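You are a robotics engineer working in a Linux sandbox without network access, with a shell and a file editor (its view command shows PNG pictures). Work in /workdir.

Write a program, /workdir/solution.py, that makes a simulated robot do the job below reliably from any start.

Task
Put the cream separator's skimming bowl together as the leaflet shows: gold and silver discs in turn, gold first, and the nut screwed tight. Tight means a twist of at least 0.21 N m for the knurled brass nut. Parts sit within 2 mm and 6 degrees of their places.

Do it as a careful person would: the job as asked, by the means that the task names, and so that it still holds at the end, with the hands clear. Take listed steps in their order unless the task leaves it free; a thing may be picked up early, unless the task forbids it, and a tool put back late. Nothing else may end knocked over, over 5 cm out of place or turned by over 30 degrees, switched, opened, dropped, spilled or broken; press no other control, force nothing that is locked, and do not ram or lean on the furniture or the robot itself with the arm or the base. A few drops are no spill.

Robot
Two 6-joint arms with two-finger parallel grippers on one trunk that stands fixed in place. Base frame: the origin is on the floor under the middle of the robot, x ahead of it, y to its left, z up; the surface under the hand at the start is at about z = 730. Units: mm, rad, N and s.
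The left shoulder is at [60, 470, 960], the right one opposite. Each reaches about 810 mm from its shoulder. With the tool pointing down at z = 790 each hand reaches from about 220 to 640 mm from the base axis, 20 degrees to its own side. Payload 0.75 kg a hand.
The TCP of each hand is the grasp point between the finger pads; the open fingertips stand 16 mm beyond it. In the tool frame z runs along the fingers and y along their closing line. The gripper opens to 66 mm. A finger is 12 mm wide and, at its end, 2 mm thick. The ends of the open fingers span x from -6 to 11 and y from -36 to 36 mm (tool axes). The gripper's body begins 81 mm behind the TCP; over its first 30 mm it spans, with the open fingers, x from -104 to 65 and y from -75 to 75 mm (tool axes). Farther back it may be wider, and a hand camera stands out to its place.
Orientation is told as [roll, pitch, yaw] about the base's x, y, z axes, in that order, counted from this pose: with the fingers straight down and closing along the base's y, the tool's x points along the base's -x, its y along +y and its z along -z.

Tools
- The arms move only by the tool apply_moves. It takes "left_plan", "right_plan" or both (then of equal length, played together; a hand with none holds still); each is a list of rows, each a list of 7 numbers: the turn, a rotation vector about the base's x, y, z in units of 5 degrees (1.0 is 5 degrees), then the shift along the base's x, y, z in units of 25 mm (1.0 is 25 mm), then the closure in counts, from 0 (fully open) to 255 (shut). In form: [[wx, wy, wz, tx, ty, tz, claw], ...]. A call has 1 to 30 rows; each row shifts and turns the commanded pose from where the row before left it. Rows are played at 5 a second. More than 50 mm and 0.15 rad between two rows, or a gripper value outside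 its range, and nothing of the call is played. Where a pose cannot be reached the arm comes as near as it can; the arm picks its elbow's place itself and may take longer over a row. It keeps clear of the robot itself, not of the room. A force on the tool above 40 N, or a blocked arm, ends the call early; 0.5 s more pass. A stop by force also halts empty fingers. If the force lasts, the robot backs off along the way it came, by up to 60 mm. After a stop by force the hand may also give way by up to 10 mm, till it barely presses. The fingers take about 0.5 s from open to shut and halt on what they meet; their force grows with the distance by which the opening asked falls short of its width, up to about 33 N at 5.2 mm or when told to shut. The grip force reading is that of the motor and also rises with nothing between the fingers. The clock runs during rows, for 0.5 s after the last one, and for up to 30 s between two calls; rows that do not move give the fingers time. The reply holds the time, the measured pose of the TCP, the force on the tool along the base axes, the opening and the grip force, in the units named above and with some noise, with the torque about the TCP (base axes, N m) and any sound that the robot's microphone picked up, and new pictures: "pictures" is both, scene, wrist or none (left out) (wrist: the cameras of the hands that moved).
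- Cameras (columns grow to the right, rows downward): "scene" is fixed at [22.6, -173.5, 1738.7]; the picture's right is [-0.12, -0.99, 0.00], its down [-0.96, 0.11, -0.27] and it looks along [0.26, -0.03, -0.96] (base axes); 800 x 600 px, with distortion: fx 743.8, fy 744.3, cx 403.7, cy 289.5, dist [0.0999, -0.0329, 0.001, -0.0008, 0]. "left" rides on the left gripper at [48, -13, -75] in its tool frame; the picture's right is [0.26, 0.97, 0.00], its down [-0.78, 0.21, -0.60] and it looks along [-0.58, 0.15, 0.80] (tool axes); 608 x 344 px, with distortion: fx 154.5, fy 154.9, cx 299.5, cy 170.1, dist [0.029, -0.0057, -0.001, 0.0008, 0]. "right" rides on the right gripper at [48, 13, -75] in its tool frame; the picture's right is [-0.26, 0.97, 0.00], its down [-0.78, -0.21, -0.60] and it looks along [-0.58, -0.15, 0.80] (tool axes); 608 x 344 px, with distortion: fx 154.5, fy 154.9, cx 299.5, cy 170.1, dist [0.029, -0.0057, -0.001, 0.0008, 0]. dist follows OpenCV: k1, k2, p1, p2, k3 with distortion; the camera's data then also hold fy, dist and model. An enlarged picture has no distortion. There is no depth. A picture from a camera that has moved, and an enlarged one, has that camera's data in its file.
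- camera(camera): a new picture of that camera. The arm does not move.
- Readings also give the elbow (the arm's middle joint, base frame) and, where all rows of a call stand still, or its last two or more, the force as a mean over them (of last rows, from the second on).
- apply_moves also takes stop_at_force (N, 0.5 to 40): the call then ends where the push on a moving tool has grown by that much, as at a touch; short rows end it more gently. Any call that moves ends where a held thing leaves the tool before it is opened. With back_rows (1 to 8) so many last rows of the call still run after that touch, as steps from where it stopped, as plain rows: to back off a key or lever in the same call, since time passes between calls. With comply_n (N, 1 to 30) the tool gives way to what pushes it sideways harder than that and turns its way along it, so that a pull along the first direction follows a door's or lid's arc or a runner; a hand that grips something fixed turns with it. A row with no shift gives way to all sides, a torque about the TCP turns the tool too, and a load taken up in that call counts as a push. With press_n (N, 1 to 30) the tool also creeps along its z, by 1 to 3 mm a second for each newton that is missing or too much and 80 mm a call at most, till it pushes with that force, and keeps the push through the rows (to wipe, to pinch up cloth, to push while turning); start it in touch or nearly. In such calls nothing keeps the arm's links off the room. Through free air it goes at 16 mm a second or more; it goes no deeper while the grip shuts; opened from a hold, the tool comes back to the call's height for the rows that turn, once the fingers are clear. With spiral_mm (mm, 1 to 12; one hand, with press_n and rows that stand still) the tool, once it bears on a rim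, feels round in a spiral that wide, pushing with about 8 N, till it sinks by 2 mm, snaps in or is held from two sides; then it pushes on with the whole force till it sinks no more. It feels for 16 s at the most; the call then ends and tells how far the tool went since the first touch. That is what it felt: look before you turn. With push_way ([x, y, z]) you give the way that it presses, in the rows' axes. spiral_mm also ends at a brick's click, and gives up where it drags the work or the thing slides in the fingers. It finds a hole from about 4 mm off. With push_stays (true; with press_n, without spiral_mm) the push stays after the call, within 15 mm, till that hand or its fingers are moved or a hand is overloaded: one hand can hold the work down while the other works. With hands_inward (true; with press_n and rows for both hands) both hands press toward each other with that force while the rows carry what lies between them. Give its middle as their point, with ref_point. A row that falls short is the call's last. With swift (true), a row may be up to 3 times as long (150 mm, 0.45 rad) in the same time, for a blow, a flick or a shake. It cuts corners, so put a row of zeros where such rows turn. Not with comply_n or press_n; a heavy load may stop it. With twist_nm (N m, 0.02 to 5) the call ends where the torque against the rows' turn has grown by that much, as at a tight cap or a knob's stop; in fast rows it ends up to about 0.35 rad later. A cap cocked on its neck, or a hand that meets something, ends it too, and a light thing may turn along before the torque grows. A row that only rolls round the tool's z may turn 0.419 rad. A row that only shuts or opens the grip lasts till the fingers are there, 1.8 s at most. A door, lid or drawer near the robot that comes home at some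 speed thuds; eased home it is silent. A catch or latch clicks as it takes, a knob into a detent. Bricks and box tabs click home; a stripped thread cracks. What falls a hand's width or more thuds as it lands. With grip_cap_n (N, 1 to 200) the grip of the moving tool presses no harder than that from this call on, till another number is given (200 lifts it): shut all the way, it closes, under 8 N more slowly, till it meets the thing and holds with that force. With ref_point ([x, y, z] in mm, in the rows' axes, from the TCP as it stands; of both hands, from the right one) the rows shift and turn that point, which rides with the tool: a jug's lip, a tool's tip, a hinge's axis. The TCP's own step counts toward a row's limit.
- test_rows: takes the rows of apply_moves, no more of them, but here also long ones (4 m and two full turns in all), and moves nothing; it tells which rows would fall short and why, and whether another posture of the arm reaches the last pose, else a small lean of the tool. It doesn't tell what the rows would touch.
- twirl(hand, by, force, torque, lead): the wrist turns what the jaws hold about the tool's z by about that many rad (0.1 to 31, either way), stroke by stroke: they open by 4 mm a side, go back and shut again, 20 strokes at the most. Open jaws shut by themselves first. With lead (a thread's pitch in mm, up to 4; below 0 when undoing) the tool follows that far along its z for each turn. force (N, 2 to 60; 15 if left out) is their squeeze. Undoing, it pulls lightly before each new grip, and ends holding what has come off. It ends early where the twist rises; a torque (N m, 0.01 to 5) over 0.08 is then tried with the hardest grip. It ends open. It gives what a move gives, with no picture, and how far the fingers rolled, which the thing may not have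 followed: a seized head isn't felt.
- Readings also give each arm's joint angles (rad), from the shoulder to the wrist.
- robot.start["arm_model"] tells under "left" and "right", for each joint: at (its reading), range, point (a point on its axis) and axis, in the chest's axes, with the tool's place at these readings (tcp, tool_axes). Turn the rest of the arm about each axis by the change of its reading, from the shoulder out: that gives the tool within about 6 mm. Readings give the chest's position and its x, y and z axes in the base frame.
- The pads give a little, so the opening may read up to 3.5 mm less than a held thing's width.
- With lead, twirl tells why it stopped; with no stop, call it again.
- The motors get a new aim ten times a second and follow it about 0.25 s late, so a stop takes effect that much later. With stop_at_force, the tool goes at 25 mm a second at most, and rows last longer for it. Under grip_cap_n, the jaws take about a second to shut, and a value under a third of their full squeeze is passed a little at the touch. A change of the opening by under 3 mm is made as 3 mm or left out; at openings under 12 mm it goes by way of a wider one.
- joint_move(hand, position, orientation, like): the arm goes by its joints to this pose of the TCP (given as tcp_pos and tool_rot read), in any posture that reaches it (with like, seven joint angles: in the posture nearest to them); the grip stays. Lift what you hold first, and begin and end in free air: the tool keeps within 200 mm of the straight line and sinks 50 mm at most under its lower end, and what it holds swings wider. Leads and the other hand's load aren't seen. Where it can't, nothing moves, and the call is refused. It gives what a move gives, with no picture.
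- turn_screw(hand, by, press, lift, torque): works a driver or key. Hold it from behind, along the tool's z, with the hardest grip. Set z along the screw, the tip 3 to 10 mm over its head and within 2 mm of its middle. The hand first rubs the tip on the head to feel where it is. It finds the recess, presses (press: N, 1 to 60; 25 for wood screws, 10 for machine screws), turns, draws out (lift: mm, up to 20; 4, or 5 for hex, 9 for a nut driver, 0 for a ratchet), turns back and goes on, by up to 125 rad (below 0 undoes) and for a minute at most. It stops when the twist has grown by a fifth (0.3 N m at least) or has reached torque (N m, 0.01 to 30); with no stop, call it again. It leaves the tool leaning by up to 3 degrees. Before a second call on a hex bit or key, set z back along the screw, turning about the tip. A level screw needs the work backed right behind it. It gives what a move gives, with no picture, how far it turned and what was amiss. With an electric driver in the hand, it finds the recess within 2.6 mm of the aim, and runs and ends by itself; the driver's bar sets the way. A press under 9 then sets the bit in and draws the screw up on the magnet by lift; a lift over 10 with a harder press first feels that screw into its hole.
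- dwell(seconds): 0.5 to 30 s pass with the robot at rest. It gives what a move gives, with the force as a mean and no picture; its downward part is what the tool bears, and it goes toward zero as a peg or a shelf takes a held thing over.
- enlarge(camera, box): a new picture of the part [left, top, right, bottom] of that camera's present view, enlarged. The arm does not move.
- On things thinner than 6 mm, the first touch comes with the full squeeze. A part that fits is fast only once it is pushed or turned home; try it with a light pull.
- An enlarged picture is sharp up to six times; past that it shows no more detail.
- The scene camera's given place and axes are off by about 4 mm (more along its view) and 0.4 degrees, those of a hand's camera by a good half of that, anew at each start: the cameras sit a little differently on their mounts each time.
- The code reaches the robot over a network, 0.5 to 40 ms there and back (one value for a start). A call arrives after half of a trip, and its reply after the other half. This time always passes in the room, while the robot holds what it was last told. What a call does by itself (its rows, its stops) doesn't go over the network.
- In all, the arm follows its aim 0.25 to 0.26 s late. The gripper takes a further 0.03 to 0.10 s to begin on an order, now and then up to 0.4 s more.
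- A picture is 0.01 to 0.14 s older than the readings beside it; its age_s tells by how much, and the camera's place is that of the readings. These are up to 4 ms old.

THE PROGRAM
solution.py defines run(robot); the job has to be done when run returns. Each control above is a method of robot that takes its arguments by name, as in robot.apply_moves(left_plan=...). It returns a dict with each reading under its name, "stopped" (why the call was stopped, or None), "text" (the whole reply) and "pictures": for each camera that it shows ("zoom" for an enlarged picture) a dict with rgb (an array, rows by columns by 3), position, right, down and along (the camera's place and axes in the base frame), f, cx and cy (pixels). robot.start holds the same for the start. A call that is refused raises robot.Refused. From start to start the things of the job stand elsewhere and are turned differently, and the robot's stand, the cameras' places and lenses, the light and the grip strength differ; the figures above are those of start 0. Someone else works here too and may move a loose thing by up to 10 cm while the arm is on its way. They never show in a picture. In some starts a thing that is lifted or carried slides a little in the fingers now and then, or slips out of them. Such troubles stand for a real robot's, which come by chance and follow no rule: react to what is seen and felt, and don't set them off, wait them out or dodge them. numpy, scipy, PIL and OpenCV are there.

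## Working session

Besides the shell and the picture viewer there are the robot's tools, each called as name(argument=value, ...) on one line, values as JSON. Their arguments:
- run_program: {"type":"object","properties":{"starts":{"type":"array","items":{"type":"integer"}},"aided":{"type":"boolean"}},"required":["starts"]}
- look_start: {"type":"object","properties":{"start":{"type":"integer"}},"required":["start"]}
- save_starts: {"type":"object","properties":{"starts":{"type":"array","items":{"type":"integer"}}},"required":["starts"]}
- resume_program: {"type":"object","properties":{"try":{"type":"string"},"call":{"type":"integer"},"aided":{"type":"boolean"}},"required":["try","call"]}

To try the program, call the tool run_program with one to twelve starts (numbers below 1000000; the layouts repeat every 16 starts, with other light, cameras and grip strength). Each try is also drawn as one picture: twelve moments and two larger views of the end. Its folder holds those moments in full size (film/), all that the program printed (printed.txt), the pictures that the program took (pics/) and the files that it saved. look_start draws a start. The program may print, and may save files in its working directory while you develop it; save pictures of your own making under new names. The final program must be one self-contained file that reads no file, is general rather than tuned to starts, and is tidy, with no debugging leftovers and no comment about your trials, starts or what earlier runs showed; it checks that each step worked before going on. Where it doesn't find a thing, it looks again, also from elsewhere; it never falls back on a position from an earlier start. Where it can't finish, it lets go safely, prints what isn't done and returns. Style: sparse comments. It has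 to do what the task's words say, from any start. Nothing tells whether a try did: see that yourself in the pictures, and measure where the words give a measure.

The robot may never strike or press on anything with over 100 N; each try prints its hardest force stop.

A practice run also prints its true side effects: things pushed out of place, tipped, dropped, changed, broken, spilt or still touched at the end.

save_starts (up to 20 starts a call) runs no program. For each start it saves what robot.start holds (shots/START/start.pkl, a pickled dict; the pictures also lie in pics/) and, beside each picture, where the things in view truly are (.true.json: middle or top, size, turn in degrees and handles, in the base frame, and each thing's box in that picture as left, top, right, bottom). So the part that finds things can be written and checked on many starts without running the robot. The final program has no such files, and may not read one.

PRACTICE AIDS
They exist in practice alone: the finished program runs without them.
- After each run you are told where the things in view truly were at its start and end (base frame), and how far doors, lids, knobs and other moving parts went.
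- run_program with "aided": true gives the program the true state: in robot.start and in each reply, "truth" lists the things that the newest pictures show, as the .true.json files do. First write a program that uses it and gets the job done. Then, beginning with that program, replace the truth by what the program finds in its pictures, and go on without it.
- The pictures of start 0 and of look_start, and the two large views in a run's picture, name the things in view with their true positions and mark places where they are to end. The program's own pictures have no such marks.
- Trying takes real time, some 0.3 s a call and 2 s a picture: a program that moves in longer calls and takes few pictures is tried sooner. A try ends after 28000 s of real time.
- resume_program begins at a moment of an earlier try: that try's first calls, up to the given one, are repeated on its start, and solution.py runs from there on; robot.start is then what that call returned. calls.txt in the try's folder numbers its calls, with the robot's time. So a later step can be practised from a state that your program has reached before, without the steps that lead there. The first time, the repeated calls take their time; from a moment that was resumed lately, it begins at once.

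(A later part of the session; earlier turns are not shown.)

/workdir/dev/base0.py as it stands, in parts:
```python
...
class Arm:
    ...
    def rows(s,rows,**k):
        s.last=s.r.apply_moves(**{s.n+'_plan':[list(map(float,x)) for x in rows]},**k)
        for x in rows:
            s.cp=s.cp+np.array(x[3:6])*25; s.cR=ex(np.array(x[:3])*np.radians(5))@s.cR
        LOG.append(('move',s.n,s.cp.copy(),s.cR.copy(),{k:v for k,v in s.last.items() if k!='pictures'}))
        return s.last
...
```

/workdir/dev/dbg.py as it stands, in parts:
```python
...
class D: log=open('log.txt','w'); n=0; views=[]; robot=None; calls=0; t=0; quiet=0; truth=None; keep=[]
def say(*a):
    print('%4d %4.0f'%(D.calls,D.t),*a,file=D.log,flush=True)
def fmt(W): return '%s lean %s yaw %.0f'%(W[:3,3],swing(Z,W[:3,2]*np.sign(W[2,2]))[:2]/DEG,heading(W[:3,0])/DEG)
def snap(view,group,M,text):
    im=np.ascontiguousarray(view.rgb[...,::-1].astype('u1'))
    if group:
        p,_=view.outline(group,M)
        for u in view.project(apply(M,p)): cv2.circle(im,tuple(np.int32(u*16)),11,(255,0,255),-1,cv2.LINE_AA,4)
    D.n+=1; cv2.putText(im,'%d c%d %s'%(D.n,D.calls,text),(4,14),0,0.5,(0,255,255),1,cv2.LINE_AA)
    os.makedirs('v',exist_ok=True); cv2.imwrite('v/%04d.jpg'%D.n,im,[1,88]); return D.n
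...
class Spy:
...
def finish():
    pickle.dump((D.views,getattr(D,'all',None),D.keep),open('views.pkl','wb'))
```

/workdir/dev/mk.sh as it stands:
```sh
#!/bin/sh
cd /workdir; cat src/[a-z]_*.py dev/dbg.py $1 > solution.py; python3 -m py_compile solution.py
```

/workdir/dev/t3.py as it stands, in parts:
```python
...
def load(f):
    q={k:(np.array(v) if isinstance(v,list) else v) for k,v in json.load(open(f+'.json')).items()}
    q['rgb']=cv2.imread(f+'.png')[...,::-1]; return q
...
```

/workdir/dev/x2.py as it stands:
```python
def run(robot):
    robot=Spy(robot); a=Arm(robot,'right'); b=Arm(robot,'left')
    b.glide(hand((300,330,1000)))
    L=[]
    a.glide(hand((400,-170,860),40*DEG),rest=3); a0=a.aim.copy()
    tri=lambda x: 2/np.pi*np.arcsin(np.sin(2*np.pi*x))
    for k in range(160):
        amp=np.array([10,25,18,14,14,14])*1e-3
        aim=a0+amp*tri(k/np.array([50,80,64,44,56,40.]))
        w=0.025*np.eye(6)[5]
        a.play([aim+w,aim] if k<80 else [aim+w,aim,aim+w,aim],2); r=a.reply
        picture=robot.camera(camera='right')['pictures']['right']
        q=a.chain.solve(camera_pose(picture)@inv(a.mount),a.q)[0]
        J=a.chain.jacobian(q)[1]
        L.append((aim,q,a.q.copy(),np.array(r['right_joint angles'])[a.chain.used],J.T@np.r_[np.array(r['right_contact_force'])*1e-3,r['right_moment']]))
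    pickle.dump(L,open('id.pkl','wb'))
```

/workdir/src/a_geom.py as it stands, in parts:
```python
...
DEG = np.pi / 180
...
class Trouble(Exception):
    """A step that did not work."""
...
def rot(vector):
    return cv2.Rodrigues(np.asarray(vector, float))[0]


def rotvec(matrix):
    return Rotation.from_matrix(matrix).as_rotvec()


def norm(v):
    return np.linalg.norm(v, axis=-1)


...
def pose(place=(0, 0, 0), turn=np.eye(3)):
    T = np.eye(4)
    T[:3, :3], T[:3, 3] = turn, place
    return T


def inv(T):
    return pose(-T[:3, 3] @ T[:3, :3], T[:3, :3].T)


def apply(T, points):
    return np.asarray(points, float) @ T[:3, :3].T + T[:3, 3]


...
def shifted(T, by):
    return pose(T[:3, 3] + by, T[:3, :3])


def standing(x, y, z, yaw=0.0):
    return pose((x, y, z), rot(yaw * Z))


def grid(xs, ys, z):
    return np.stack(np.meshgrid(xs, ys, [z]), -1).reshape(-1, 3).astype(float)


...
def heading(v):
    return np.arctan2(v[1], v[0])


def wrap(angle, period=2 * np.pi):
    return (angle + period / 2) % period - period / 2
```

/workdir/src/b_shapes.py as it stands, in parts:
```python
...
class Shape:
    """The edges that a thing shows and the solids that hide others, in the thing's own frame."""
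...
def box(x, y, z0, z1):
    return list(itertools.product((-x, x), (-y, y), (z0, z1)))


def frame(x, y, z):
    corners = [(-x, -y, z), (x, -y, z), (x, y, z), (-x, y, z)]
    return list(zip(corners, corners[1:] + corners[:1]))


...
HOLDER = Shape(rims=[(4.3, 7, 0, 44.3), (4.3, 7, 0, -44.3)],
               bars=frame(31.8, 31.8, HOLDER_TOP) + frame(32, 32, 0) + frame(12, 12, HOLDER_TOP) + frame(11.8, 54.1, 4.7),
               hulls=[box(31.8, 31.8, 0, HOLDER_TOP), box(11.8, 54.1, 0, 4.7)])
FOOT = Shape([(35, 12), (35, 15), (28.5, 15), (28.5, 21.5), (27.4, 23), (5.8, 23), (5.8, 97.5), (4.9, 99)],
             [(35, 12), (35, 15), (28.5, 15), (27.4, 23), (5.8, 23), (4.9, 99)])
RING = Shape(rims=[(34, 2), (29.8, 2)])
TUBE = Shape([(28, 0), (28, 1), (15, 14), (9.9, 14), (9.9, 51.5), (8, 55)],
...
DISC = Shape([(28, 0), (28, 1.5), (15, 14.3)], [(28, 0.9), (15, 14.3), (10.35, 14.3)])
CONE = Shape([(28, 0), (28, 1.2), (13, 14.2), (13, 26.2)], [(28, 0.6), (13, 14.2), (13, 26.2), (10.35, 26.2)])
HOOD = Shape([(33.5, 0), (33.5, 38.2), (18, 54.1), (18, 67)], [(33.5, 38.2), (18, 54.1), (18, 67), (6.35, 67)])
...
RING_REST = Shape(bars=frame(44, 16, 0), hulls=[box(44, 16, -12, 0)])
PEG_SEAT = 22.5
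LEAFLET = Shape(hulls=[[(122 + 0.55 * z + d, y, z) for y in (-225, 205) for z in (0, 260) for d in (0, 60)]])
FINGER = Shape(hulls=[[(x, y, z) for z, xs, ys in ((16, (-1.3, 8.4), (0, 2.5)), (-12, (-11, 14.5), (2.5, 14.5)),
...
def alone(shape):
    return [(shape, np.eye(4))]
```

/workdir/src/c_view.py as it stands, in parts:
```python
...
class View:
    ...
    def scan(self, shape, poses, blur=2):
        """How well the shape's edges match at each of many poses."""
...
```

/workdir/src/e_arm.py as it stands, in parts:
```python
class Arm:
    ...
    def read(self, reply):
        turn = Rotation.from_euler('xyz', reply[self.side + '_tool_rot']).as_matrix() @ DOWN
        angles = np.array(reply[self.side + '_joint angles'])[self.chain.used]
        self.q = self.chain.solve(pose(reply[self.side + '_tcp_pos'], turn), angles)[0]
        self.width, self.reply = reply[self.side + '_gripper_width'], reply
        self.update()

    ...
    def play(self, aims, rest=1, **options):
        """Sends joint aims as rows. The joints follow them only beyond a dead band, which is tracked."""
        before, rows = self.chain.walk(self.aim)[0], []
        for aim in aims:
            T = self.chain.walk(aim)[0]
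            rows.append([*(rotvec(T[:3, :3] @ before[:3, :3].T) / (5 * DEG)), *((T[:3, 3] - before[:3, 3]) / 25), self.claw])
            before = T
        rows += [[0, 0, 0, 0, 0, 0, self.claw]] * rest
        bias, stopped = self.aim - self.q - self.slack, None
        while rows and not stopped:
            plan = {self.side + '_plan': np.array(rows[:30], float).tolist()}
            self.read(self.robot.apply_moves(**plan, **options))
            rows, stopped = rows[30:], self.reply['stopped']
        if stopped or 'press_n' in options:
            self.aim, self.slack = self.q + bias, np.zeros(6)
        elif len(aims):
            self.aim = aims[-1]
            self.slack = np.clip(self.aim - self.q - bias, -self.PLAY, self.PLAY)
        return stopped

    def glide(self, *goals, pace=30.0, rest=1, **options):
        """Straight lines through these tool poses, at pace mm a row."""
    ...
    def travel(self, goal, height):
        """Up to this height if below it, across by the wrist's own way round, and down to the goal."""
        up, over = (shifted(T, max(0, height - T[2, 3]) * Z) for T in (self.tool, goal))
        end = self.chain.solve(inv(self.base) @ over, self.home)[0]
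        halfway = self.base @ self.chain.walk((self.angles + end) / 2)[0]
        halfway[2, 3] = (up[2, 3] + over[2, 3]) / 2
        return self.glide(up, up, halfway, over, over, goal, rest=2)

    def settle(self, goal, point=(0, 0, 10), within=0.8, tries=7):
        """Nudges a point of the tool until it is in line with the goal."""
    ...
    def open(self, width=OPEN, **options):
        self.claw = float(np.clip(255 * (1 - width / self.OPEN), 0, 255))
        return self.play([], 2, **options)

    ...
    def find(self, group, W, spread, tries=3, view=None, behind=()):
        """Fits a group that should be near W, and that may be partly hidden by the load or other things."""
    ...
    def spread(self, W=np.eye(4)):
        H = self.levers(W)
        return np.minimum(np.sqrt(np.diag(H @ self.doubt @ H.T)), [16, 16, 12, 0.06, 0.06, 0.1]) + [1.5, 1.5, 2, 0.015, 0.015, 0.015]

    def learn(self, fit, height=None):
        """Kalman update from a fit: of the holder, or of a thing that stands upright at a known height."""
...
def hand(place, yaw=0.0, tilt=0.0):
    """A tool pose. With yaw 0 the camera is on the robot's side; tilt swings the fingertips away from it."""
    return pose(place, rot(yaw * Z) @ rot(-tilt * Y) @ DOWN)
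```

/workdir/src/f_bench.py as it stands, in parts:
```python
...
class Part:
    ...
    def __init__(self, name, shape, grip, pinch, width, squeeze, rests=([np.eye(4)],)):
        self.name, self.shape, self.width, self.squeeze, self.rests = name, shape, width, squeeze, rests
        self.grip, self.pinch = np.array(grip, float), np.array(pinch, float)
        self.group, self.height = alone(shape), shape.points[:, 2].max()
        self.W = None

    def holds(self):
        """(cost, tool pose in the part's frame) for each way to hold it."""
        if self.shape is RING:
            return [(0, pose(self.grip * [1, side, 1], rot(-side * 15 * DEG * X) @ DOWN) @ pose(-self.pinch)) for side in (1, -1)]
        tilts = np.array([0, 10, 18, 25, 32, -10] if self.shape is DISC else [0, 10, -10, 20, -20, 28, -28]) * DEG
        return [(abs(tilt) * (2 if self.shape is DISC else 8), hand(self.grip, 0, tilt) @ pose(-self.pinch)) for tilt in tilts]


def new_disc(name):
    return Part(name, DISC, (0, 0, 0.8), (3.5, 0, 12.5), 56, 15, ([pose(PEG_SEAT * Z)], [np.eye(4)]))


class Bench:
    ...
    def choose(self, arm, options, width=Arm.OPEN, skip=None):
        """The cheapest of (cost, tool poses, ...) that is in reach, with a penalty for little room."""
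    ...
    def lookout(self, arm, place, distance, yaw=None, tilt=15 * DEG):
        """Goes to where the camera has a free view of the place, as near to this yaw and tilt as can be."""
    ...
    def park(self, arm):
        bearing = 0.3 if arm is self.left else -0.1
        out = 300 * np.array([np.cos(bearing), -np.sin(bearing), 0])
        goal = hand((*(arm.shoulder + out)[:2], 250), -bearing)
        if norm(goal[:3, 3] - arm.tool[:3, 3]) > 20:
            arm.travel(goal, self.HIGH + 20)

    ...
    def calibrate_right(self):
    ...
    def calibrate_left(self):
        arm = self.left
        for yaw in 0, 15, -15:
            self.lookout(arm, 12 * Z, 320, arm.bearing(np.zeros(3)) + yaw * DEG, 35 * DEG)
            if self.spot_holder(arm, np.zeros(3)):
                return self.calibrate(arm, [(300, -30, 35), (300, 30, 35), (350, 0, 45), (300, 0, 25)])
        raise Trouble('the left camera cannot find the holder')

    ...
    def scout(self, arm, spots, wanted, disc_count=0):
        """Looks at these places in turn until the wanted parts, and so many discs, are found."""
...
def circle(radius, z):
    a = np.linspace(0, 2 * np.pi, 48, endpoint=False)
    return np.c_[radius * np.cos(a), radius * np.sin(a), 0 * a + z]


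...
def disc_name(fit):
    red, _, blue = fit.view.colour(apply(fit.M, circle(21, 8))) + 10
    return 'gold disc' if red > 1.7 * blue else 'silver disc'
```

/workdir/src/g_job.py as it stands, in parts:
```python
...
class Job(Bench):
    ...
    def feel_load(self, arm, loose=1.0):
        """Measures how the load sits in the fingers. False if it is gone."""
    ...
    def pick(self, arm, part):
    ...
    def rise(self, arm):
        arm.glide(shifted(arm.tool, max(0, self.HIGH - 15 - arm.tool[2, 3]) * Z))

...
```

```bash
cd /workdir; python3 - <<'E'
s=open('src/b_shapes.py').read()
s=s.replace('''RING = Shape(''','''SPIGOT = Shape(bars=frame(10.5, 10.5, -1.7) + frame(10.7, 10.7, 9.8) + [((x, y, -1), (x, y, 9.8)) for x, y, _ in box(10.5, 10.5, 0, 0)[::2]],
               hulls=[box(10.5, 10.5, -1.7, 12)], pitch=1.0)
RING = Shape(''')
s=s.replace('''PEG_SEAT = 22.5
''','''PEG = Shape([(9.5, 8), (9.5, 38.3), (7.8, 40)], [(9.5, 38.3), (7.8, 40)])
PEG_SEAT = 22.5
''')
open('src/b_shapes.py','w').write(s)
s=open('src/e_arm.py').read()
s=s.replace('''            rows.append([*(rotvec(T[:3, :3] @ before[:3, :3].T) / (5 * DEG)), *((T[:3, 3] - before[:3, 3]) / 25), self.claw])
''','''            turn, shift = rotvec(T[:3, :3] @ before[:3, :3].T), T[:3, 3] - before[:3, 3]
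            count = int(max(norm(turn) / 0.145, norm(shift) / 48)) + 1
            rows += [[*(turn / count / (5 * DEG)), *(shift / count / 25), self.claw]] * count
''')
open('src/e_arm.py','w').write(s)
s=open('src/f_bench.py').read()
s=s.replace("[0, 10, 18, 25, 32, -10]","[0, 10, 18, 25, 32, 38, -10]")
s=s.replace("        self.W = None\n\n    def holds","        self.W = None\n\n    def holds")
open('src/f_bench.py','w').write(s)
E
cat >> src/g_job.py <<'E'
    # ---- putting down

    def plan_drop(self, arm, place, heights, yaws):
        """The heading in which the load goes best over this place."""
        options = []
        for yaw in yaws:
            poses = [standing(*place, z, yaw) @ inv(arm.held) for z in heights]
            options.append((0.6 * wrap(heading(-poses[0][:3, 0]) - arm.bearing(poses[0][:3, 3])) ** 2, poses, yaw))
        return self.choose(arm, options, arm.load.width + 8, self.foot if arm is self.right else None)[2]

    def lower(self, arm, seat, stops, yaws=np.arange(0, 2 * np.pi, 15 * DEG)):
        """Lowers the load over a seat. The stops are its heights: clear above, at the entry, and at the end."""
        clear, entry, end = stops
        part, place = arm.load, seat.place(entry)
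        yaw = self.plan_drop(arm, place, (clear, end), yaws)

        def at(z):
            return standing(*place, z, yaw) @ inv(arm.held)

        def lag(z):
            return (arm.tool @ arm.held)[2, 3] - z

        arm.travel(at(clear), at(max(clear, 80 if part is not self.foot else 75))[2, 3])
        for attempt in range(4):
            if not self.feel_load(arm):
                raise Slipped
            seat.look(arm)
            place = seat.place(entry)
            arm.glide(at(entry + 3), pace=8, rest=2)
            ok = arm.settle(at(entry + 3), apply(arm.held, part.mouth), 0.7)
            say('SETTLED', ok, fmt(arm.tool @ arm.held), place)
            inside = max(end, entry - 9)
            arm.glide(at(inside), pace=2.5, rest=2)
            say('INSIDE', lag(inside), fmt(arm.tool @ arm.held), arm.reply[arm.side + '_contact_force'])
            if lag(inside) < 3.5:
                break
            arm.glide(at(entry + 6), pace=6)
        else:
            raise Trouble('the %s does not go on' % part.name)
        arm.glide(at(end + 1), pace=5, rest=2)
        say('END', lag(end), fmt(arm.tool @ arm.held), arm.reply[arm.side + '_contact_force'])
        self.feel_load(arm)

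    def let_go(self, arm):
        part, W = arm.load, arm.tool @ arm.held
        arm.open(min(arm.OPEN, part.width + 10))
        arm.load = None
        arm.glide(arm.tool @ pose(-25 * Z), pace=8, rest=0)
        arm.claw = 0.0
        self.rise(arm)
        return W

    def inspect(self, part, z):
        """Looks at the newest part on the stack; gives its pose there, if it is there."""
        arm, stack = self.right, self.stack
        self.lookout(arm, np.array([0, 0, z + 10]), 150, None, 10 * DEG)
        W = standing(*stack.place(z), z)
        view = arm.view(np.vstack([HOLDER.points, apply(W, part.shape.points), [(0, 0, 115)]]), 3)
        below = [(shape, stack.W @ T) for shape, T in stack.group]
        base = arm.find(alone(HOLDER), np.eye(4), arm.spread(), 2, view, below + [(part.shape, W)])
        if base.match > 0.55:
            arm.learn(base)
        fit = arm.find(part.group, W, [1.5, 1.5, 3, 0.03, 0.03, 0.01], 4, view, [(FOOT, stack.W)] if stack.group[1:] or part is self.ring else [])
        return fit

    def read_spigot(self):
        """Shows the foot to the left camera from below, and turns its frame to the square spigot."""
        right, left, show = self.right, self.left, np.array([-50, 40, 225.0])
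        yaw = self.plan_drop(right, show[:2], [show[2]], np.arange(0, 2 * np.pi, 15 * DEG))
        right.travel(standing(*show, yaw) @ inv(right.held), show[2])
        bearing = left.bearing(show)
        T = hand((0, 0, 0), bearing, 38 * DEG)
        left.travel(shifted(T, show - rot(bearing * Z) @ (210, 0, 68) - T[:3, :3] @ left.eye[:3, 3]), self.HIGH)
        turns, scores = np.arange(0, 90) * DEG, 0
        for more in 0, 30, -30, 15, -15:
            right.glide(standing(*show, yaw + more * DEG) @ inv(right.held), rest=2)
            W = right.tool @ right.held
            view = left.view(apply(W, np.vstack([circle(36, 0), circle(36, 30)])), 8)
            fit = left.find(self.foot.group, W, [4, 4, 4, 0.03, 0.03, 0.001], 6, view, [(SPIGOT, W)])
            if fit.match > 0.45:
                one = view.scan(SPIGOT, fit.M @ np.array([standing(0, 0, 0, turn) for turn in turns]), 2)
                scores = scores + one
                best = turns[np.argmax(scores)]
                rival = scores[np.abs(wrap(turns - best, np.pi / 2)) > 9 * DEG].max()
                say('SPIGOT', np.argmax(one), one.max().round(2), best / DEG, scores.max().round(2), rival.round(2))
                if scores.max() - rival > 0.4:
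                    break
        else:
            self.park(left)
            raise Trouble('the spigot cannot be made out')
        self.park(left)
        right.held = right.held @ standing(0, 0, 0, best)


class Slipped(Exception):
    """The load has left the fingers."""


class Seat:
    """Something upright that parts are put on."""

    def __init__(self, group, W):
        self.group, self.W = group, W

    def place(self, z):
        return apply(self.W, (0, 0, z - self.W[2, 3]))[:2]

    def look(self, arm, spread=1.5):
        fit = arm.find(self.group, self.W, [spread, spread, 1.0, 0.005, 0.005, 0.005], 3)
        if fit.match > 0.45:
            self.W = shifted(self.W, (fit.W[:3, 3] - self.W[:3, 3]) * [1, 1, 0])
        return fit.match > 0.45


E
python3 - <<'E'
s=open('/workdir/src/f_bench.py').read()
s=s.replace("        self.W = None\n\n    def holds","        self.mouth = np.array([0, 0, {DISC: 14, CONE: 14, HOOD: 60}.get(shape, 0)], float)\n        self.W = None\n\n    def holds")
open('/workdir/src/f_bench.py','w').write(s)
E
cat > dev/x1.py <<'E'
def run(robot):
    robot=Spy(robot); b=Job(robot); a=b.right; l=b.left
    try:
        b.park(l); b.calibrate_right()
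        say('state',a.state[:8]/DEG,a.state[8:11],a.state[11]/DEG)
        D.tag='survey'; D.quiet=1
        b.scout(a,b.TILES[:4],b.loose)
        D.tag=''; D.quiet=0
        for p in b.loose: say(p.name,p.W is not None and fmt(p.W))
        b.park(a); b.calibrate_left()
        D.tag='board'; D.quiet=1
        for f in b.scout(l,[(-40,200),(-40,110),(-40,290)],[],9):
            d=new_disc(disc_name(f)); d.W=f.W; b.discs.append(d)
        D.tag=''; D.quiet=0
        b.park(l)
        b.pick(a,b.foot); b.read_spigot()
        b.stack=Seat(alone(HOLDER),np.eye(4))
        b.lower(a,b.stack,(40,26.7,14.5),np.arange(4)*np.pi/2); b.let_go(a)
        b.stack=Seat([],np.eye(4)); f=b.inspect(b.foot,14.5); z0=f.W[2,3]
        b.stack=Seat(alone(FOOT),standing(*f.W[:3,3])); b.foot.W=b.stack.W
        for p,stops,zs in [(b.ring,(z0+107,z0+30,z0+24),15),(b.tube,(z0+107,z0+99,z0+23),23)]+[(None,(z0+107,z0+64,z0+26+3*k+4),26+3*k) for k in range(3)]:
            if p is None:
                name=('gold disc','silver disc')[(zs-26)//3%2]
                p=min([d for d in b.discs if d.name==name and d.W is not None],key=lambda d:norm(d.W[:3,3]-a.shoulder))
            b.pick(a,p); b.lower(a,b.stack,stops); b.let_go(a)
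            f=b.inspect(p,z0+zs); say('SEATED',p.name,f.W[2,3]-z0)
            b.stack.group=b.stack.group+[(p.shape,pose((f.W[2,3]-z0)*Z))]
        b.lookout(a,np.array([-90,100,20.]),150); snap(a.view(grid([-140,-40],[70,130],20)),None,None,'pegs')
    except Trouble as e: say('TROUBLE',e); print(e)
    except Exception: traceback.print_exc()
    finish()
E
sh dev/mk.sh dev/x1.py
```

```text
(no output)
```

run_program(starts=[0], aided=true)

```text
start 0: the program ran to its end; ended at 272 s after 120 calls; force stops 0; side effects: sb foot is still touched; sb foot does not stay where it was left; picture: runs/015_start0/film.png
truly, at the start (base frame, mm): bowl foot with spindle middle [239.0, -201.0, 779.0], turned -111.0 degrees; red sealing ring middle [358.0, -277.0, 744.0], turned -52.0 degrees; feed tube middle [569.0, -455.0, 757.0], turned -35.0 degrees; gold cone disc middle [363.0, 22.0, 760.0], turned -95.0 degrees; silver cone disc middle [269.0, -57.0, 760.0], turned -95.0 degrees; gold cone disc middle [283.0, 116.0, 760.0], turned -95.0 degrees; silver cone disc middle [449.0, 15.0, 760.0], turned -95.0 degrees; gold cone disc middle [356.0, -64.0, 760.0], turned -95.0 degrees; silver cone disc middle [370.0, 109.0, 760.0], turned -95.0 degrees; gold cone disc middle [442.0, -71.0, 760.0], turned -95.0 degrees; silver cone disc middle [276.0, 29.0, 760.0], turned -95.0 degrees; gold cone disc middle [456.0, 102.0, 760.0], turned -95.0 degrees; white top cone middle [275.0, -384.0, 743.0], turned -110.0 degrees; bowl hood middle [410.0, -541.0, 763.0], turned -90.0 degrees; knurled brass nut middle [337.0, -497.0, 737.0], turned 161.0 degrees; square socket rest middle [455.0, -295.0, 740.0], turned -90.0 degrees
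truly, at the end (base frame, mm): bowl foot with spindle middle [408.0, -158.0, 805.0], turned -90.0 degrees; red sealing ring middle [358.0, -277.0, 744.0], turned -52.0 degrees; feed tube middle [569.0, -455.0, 757.0], turned -35.0 degrees; gold cone disc middle [363.0, 22.0, 760.0], turned -95.0 degrees; silver cone disc middle [269.0, -57.0, 760.0], turned -95.0 degrees; gold cone disc middle [283.0, 116.0, 760.0], turned -95.0 degrees; silver cone disc middle [449.0, 15.0, 760.0], turned -95.0 degrees; gold cone disc middle [356.0, -64.0, 760.0], turned -95.0 degrees; silver cone disc middle [370.0, 109.0, 760.0], turned -95.0 degrees; gold cone disc middle [442.0, -71.0, 760.0], turned -95.0 degrees; silver cone disc middle [276.0, 29.0, 760.0], turned -95.0 degrees; gold cone disc middle [456.0, 102.0, 760.0], turned -95.0 degrees; white top cone middle [275.0, -384.0, 743.0], turned -110.0 degrees; bowl hood middle [410.0, -541.0, 763.0], turned -90.0 degrees; knurled brass nut middle [337.0, -497.0, 737.0], turned 161.0 degrees; pegged seal rest middle [358.0, -277.0, 739.0], turned -52.0 degrees
the foot does not go on
```

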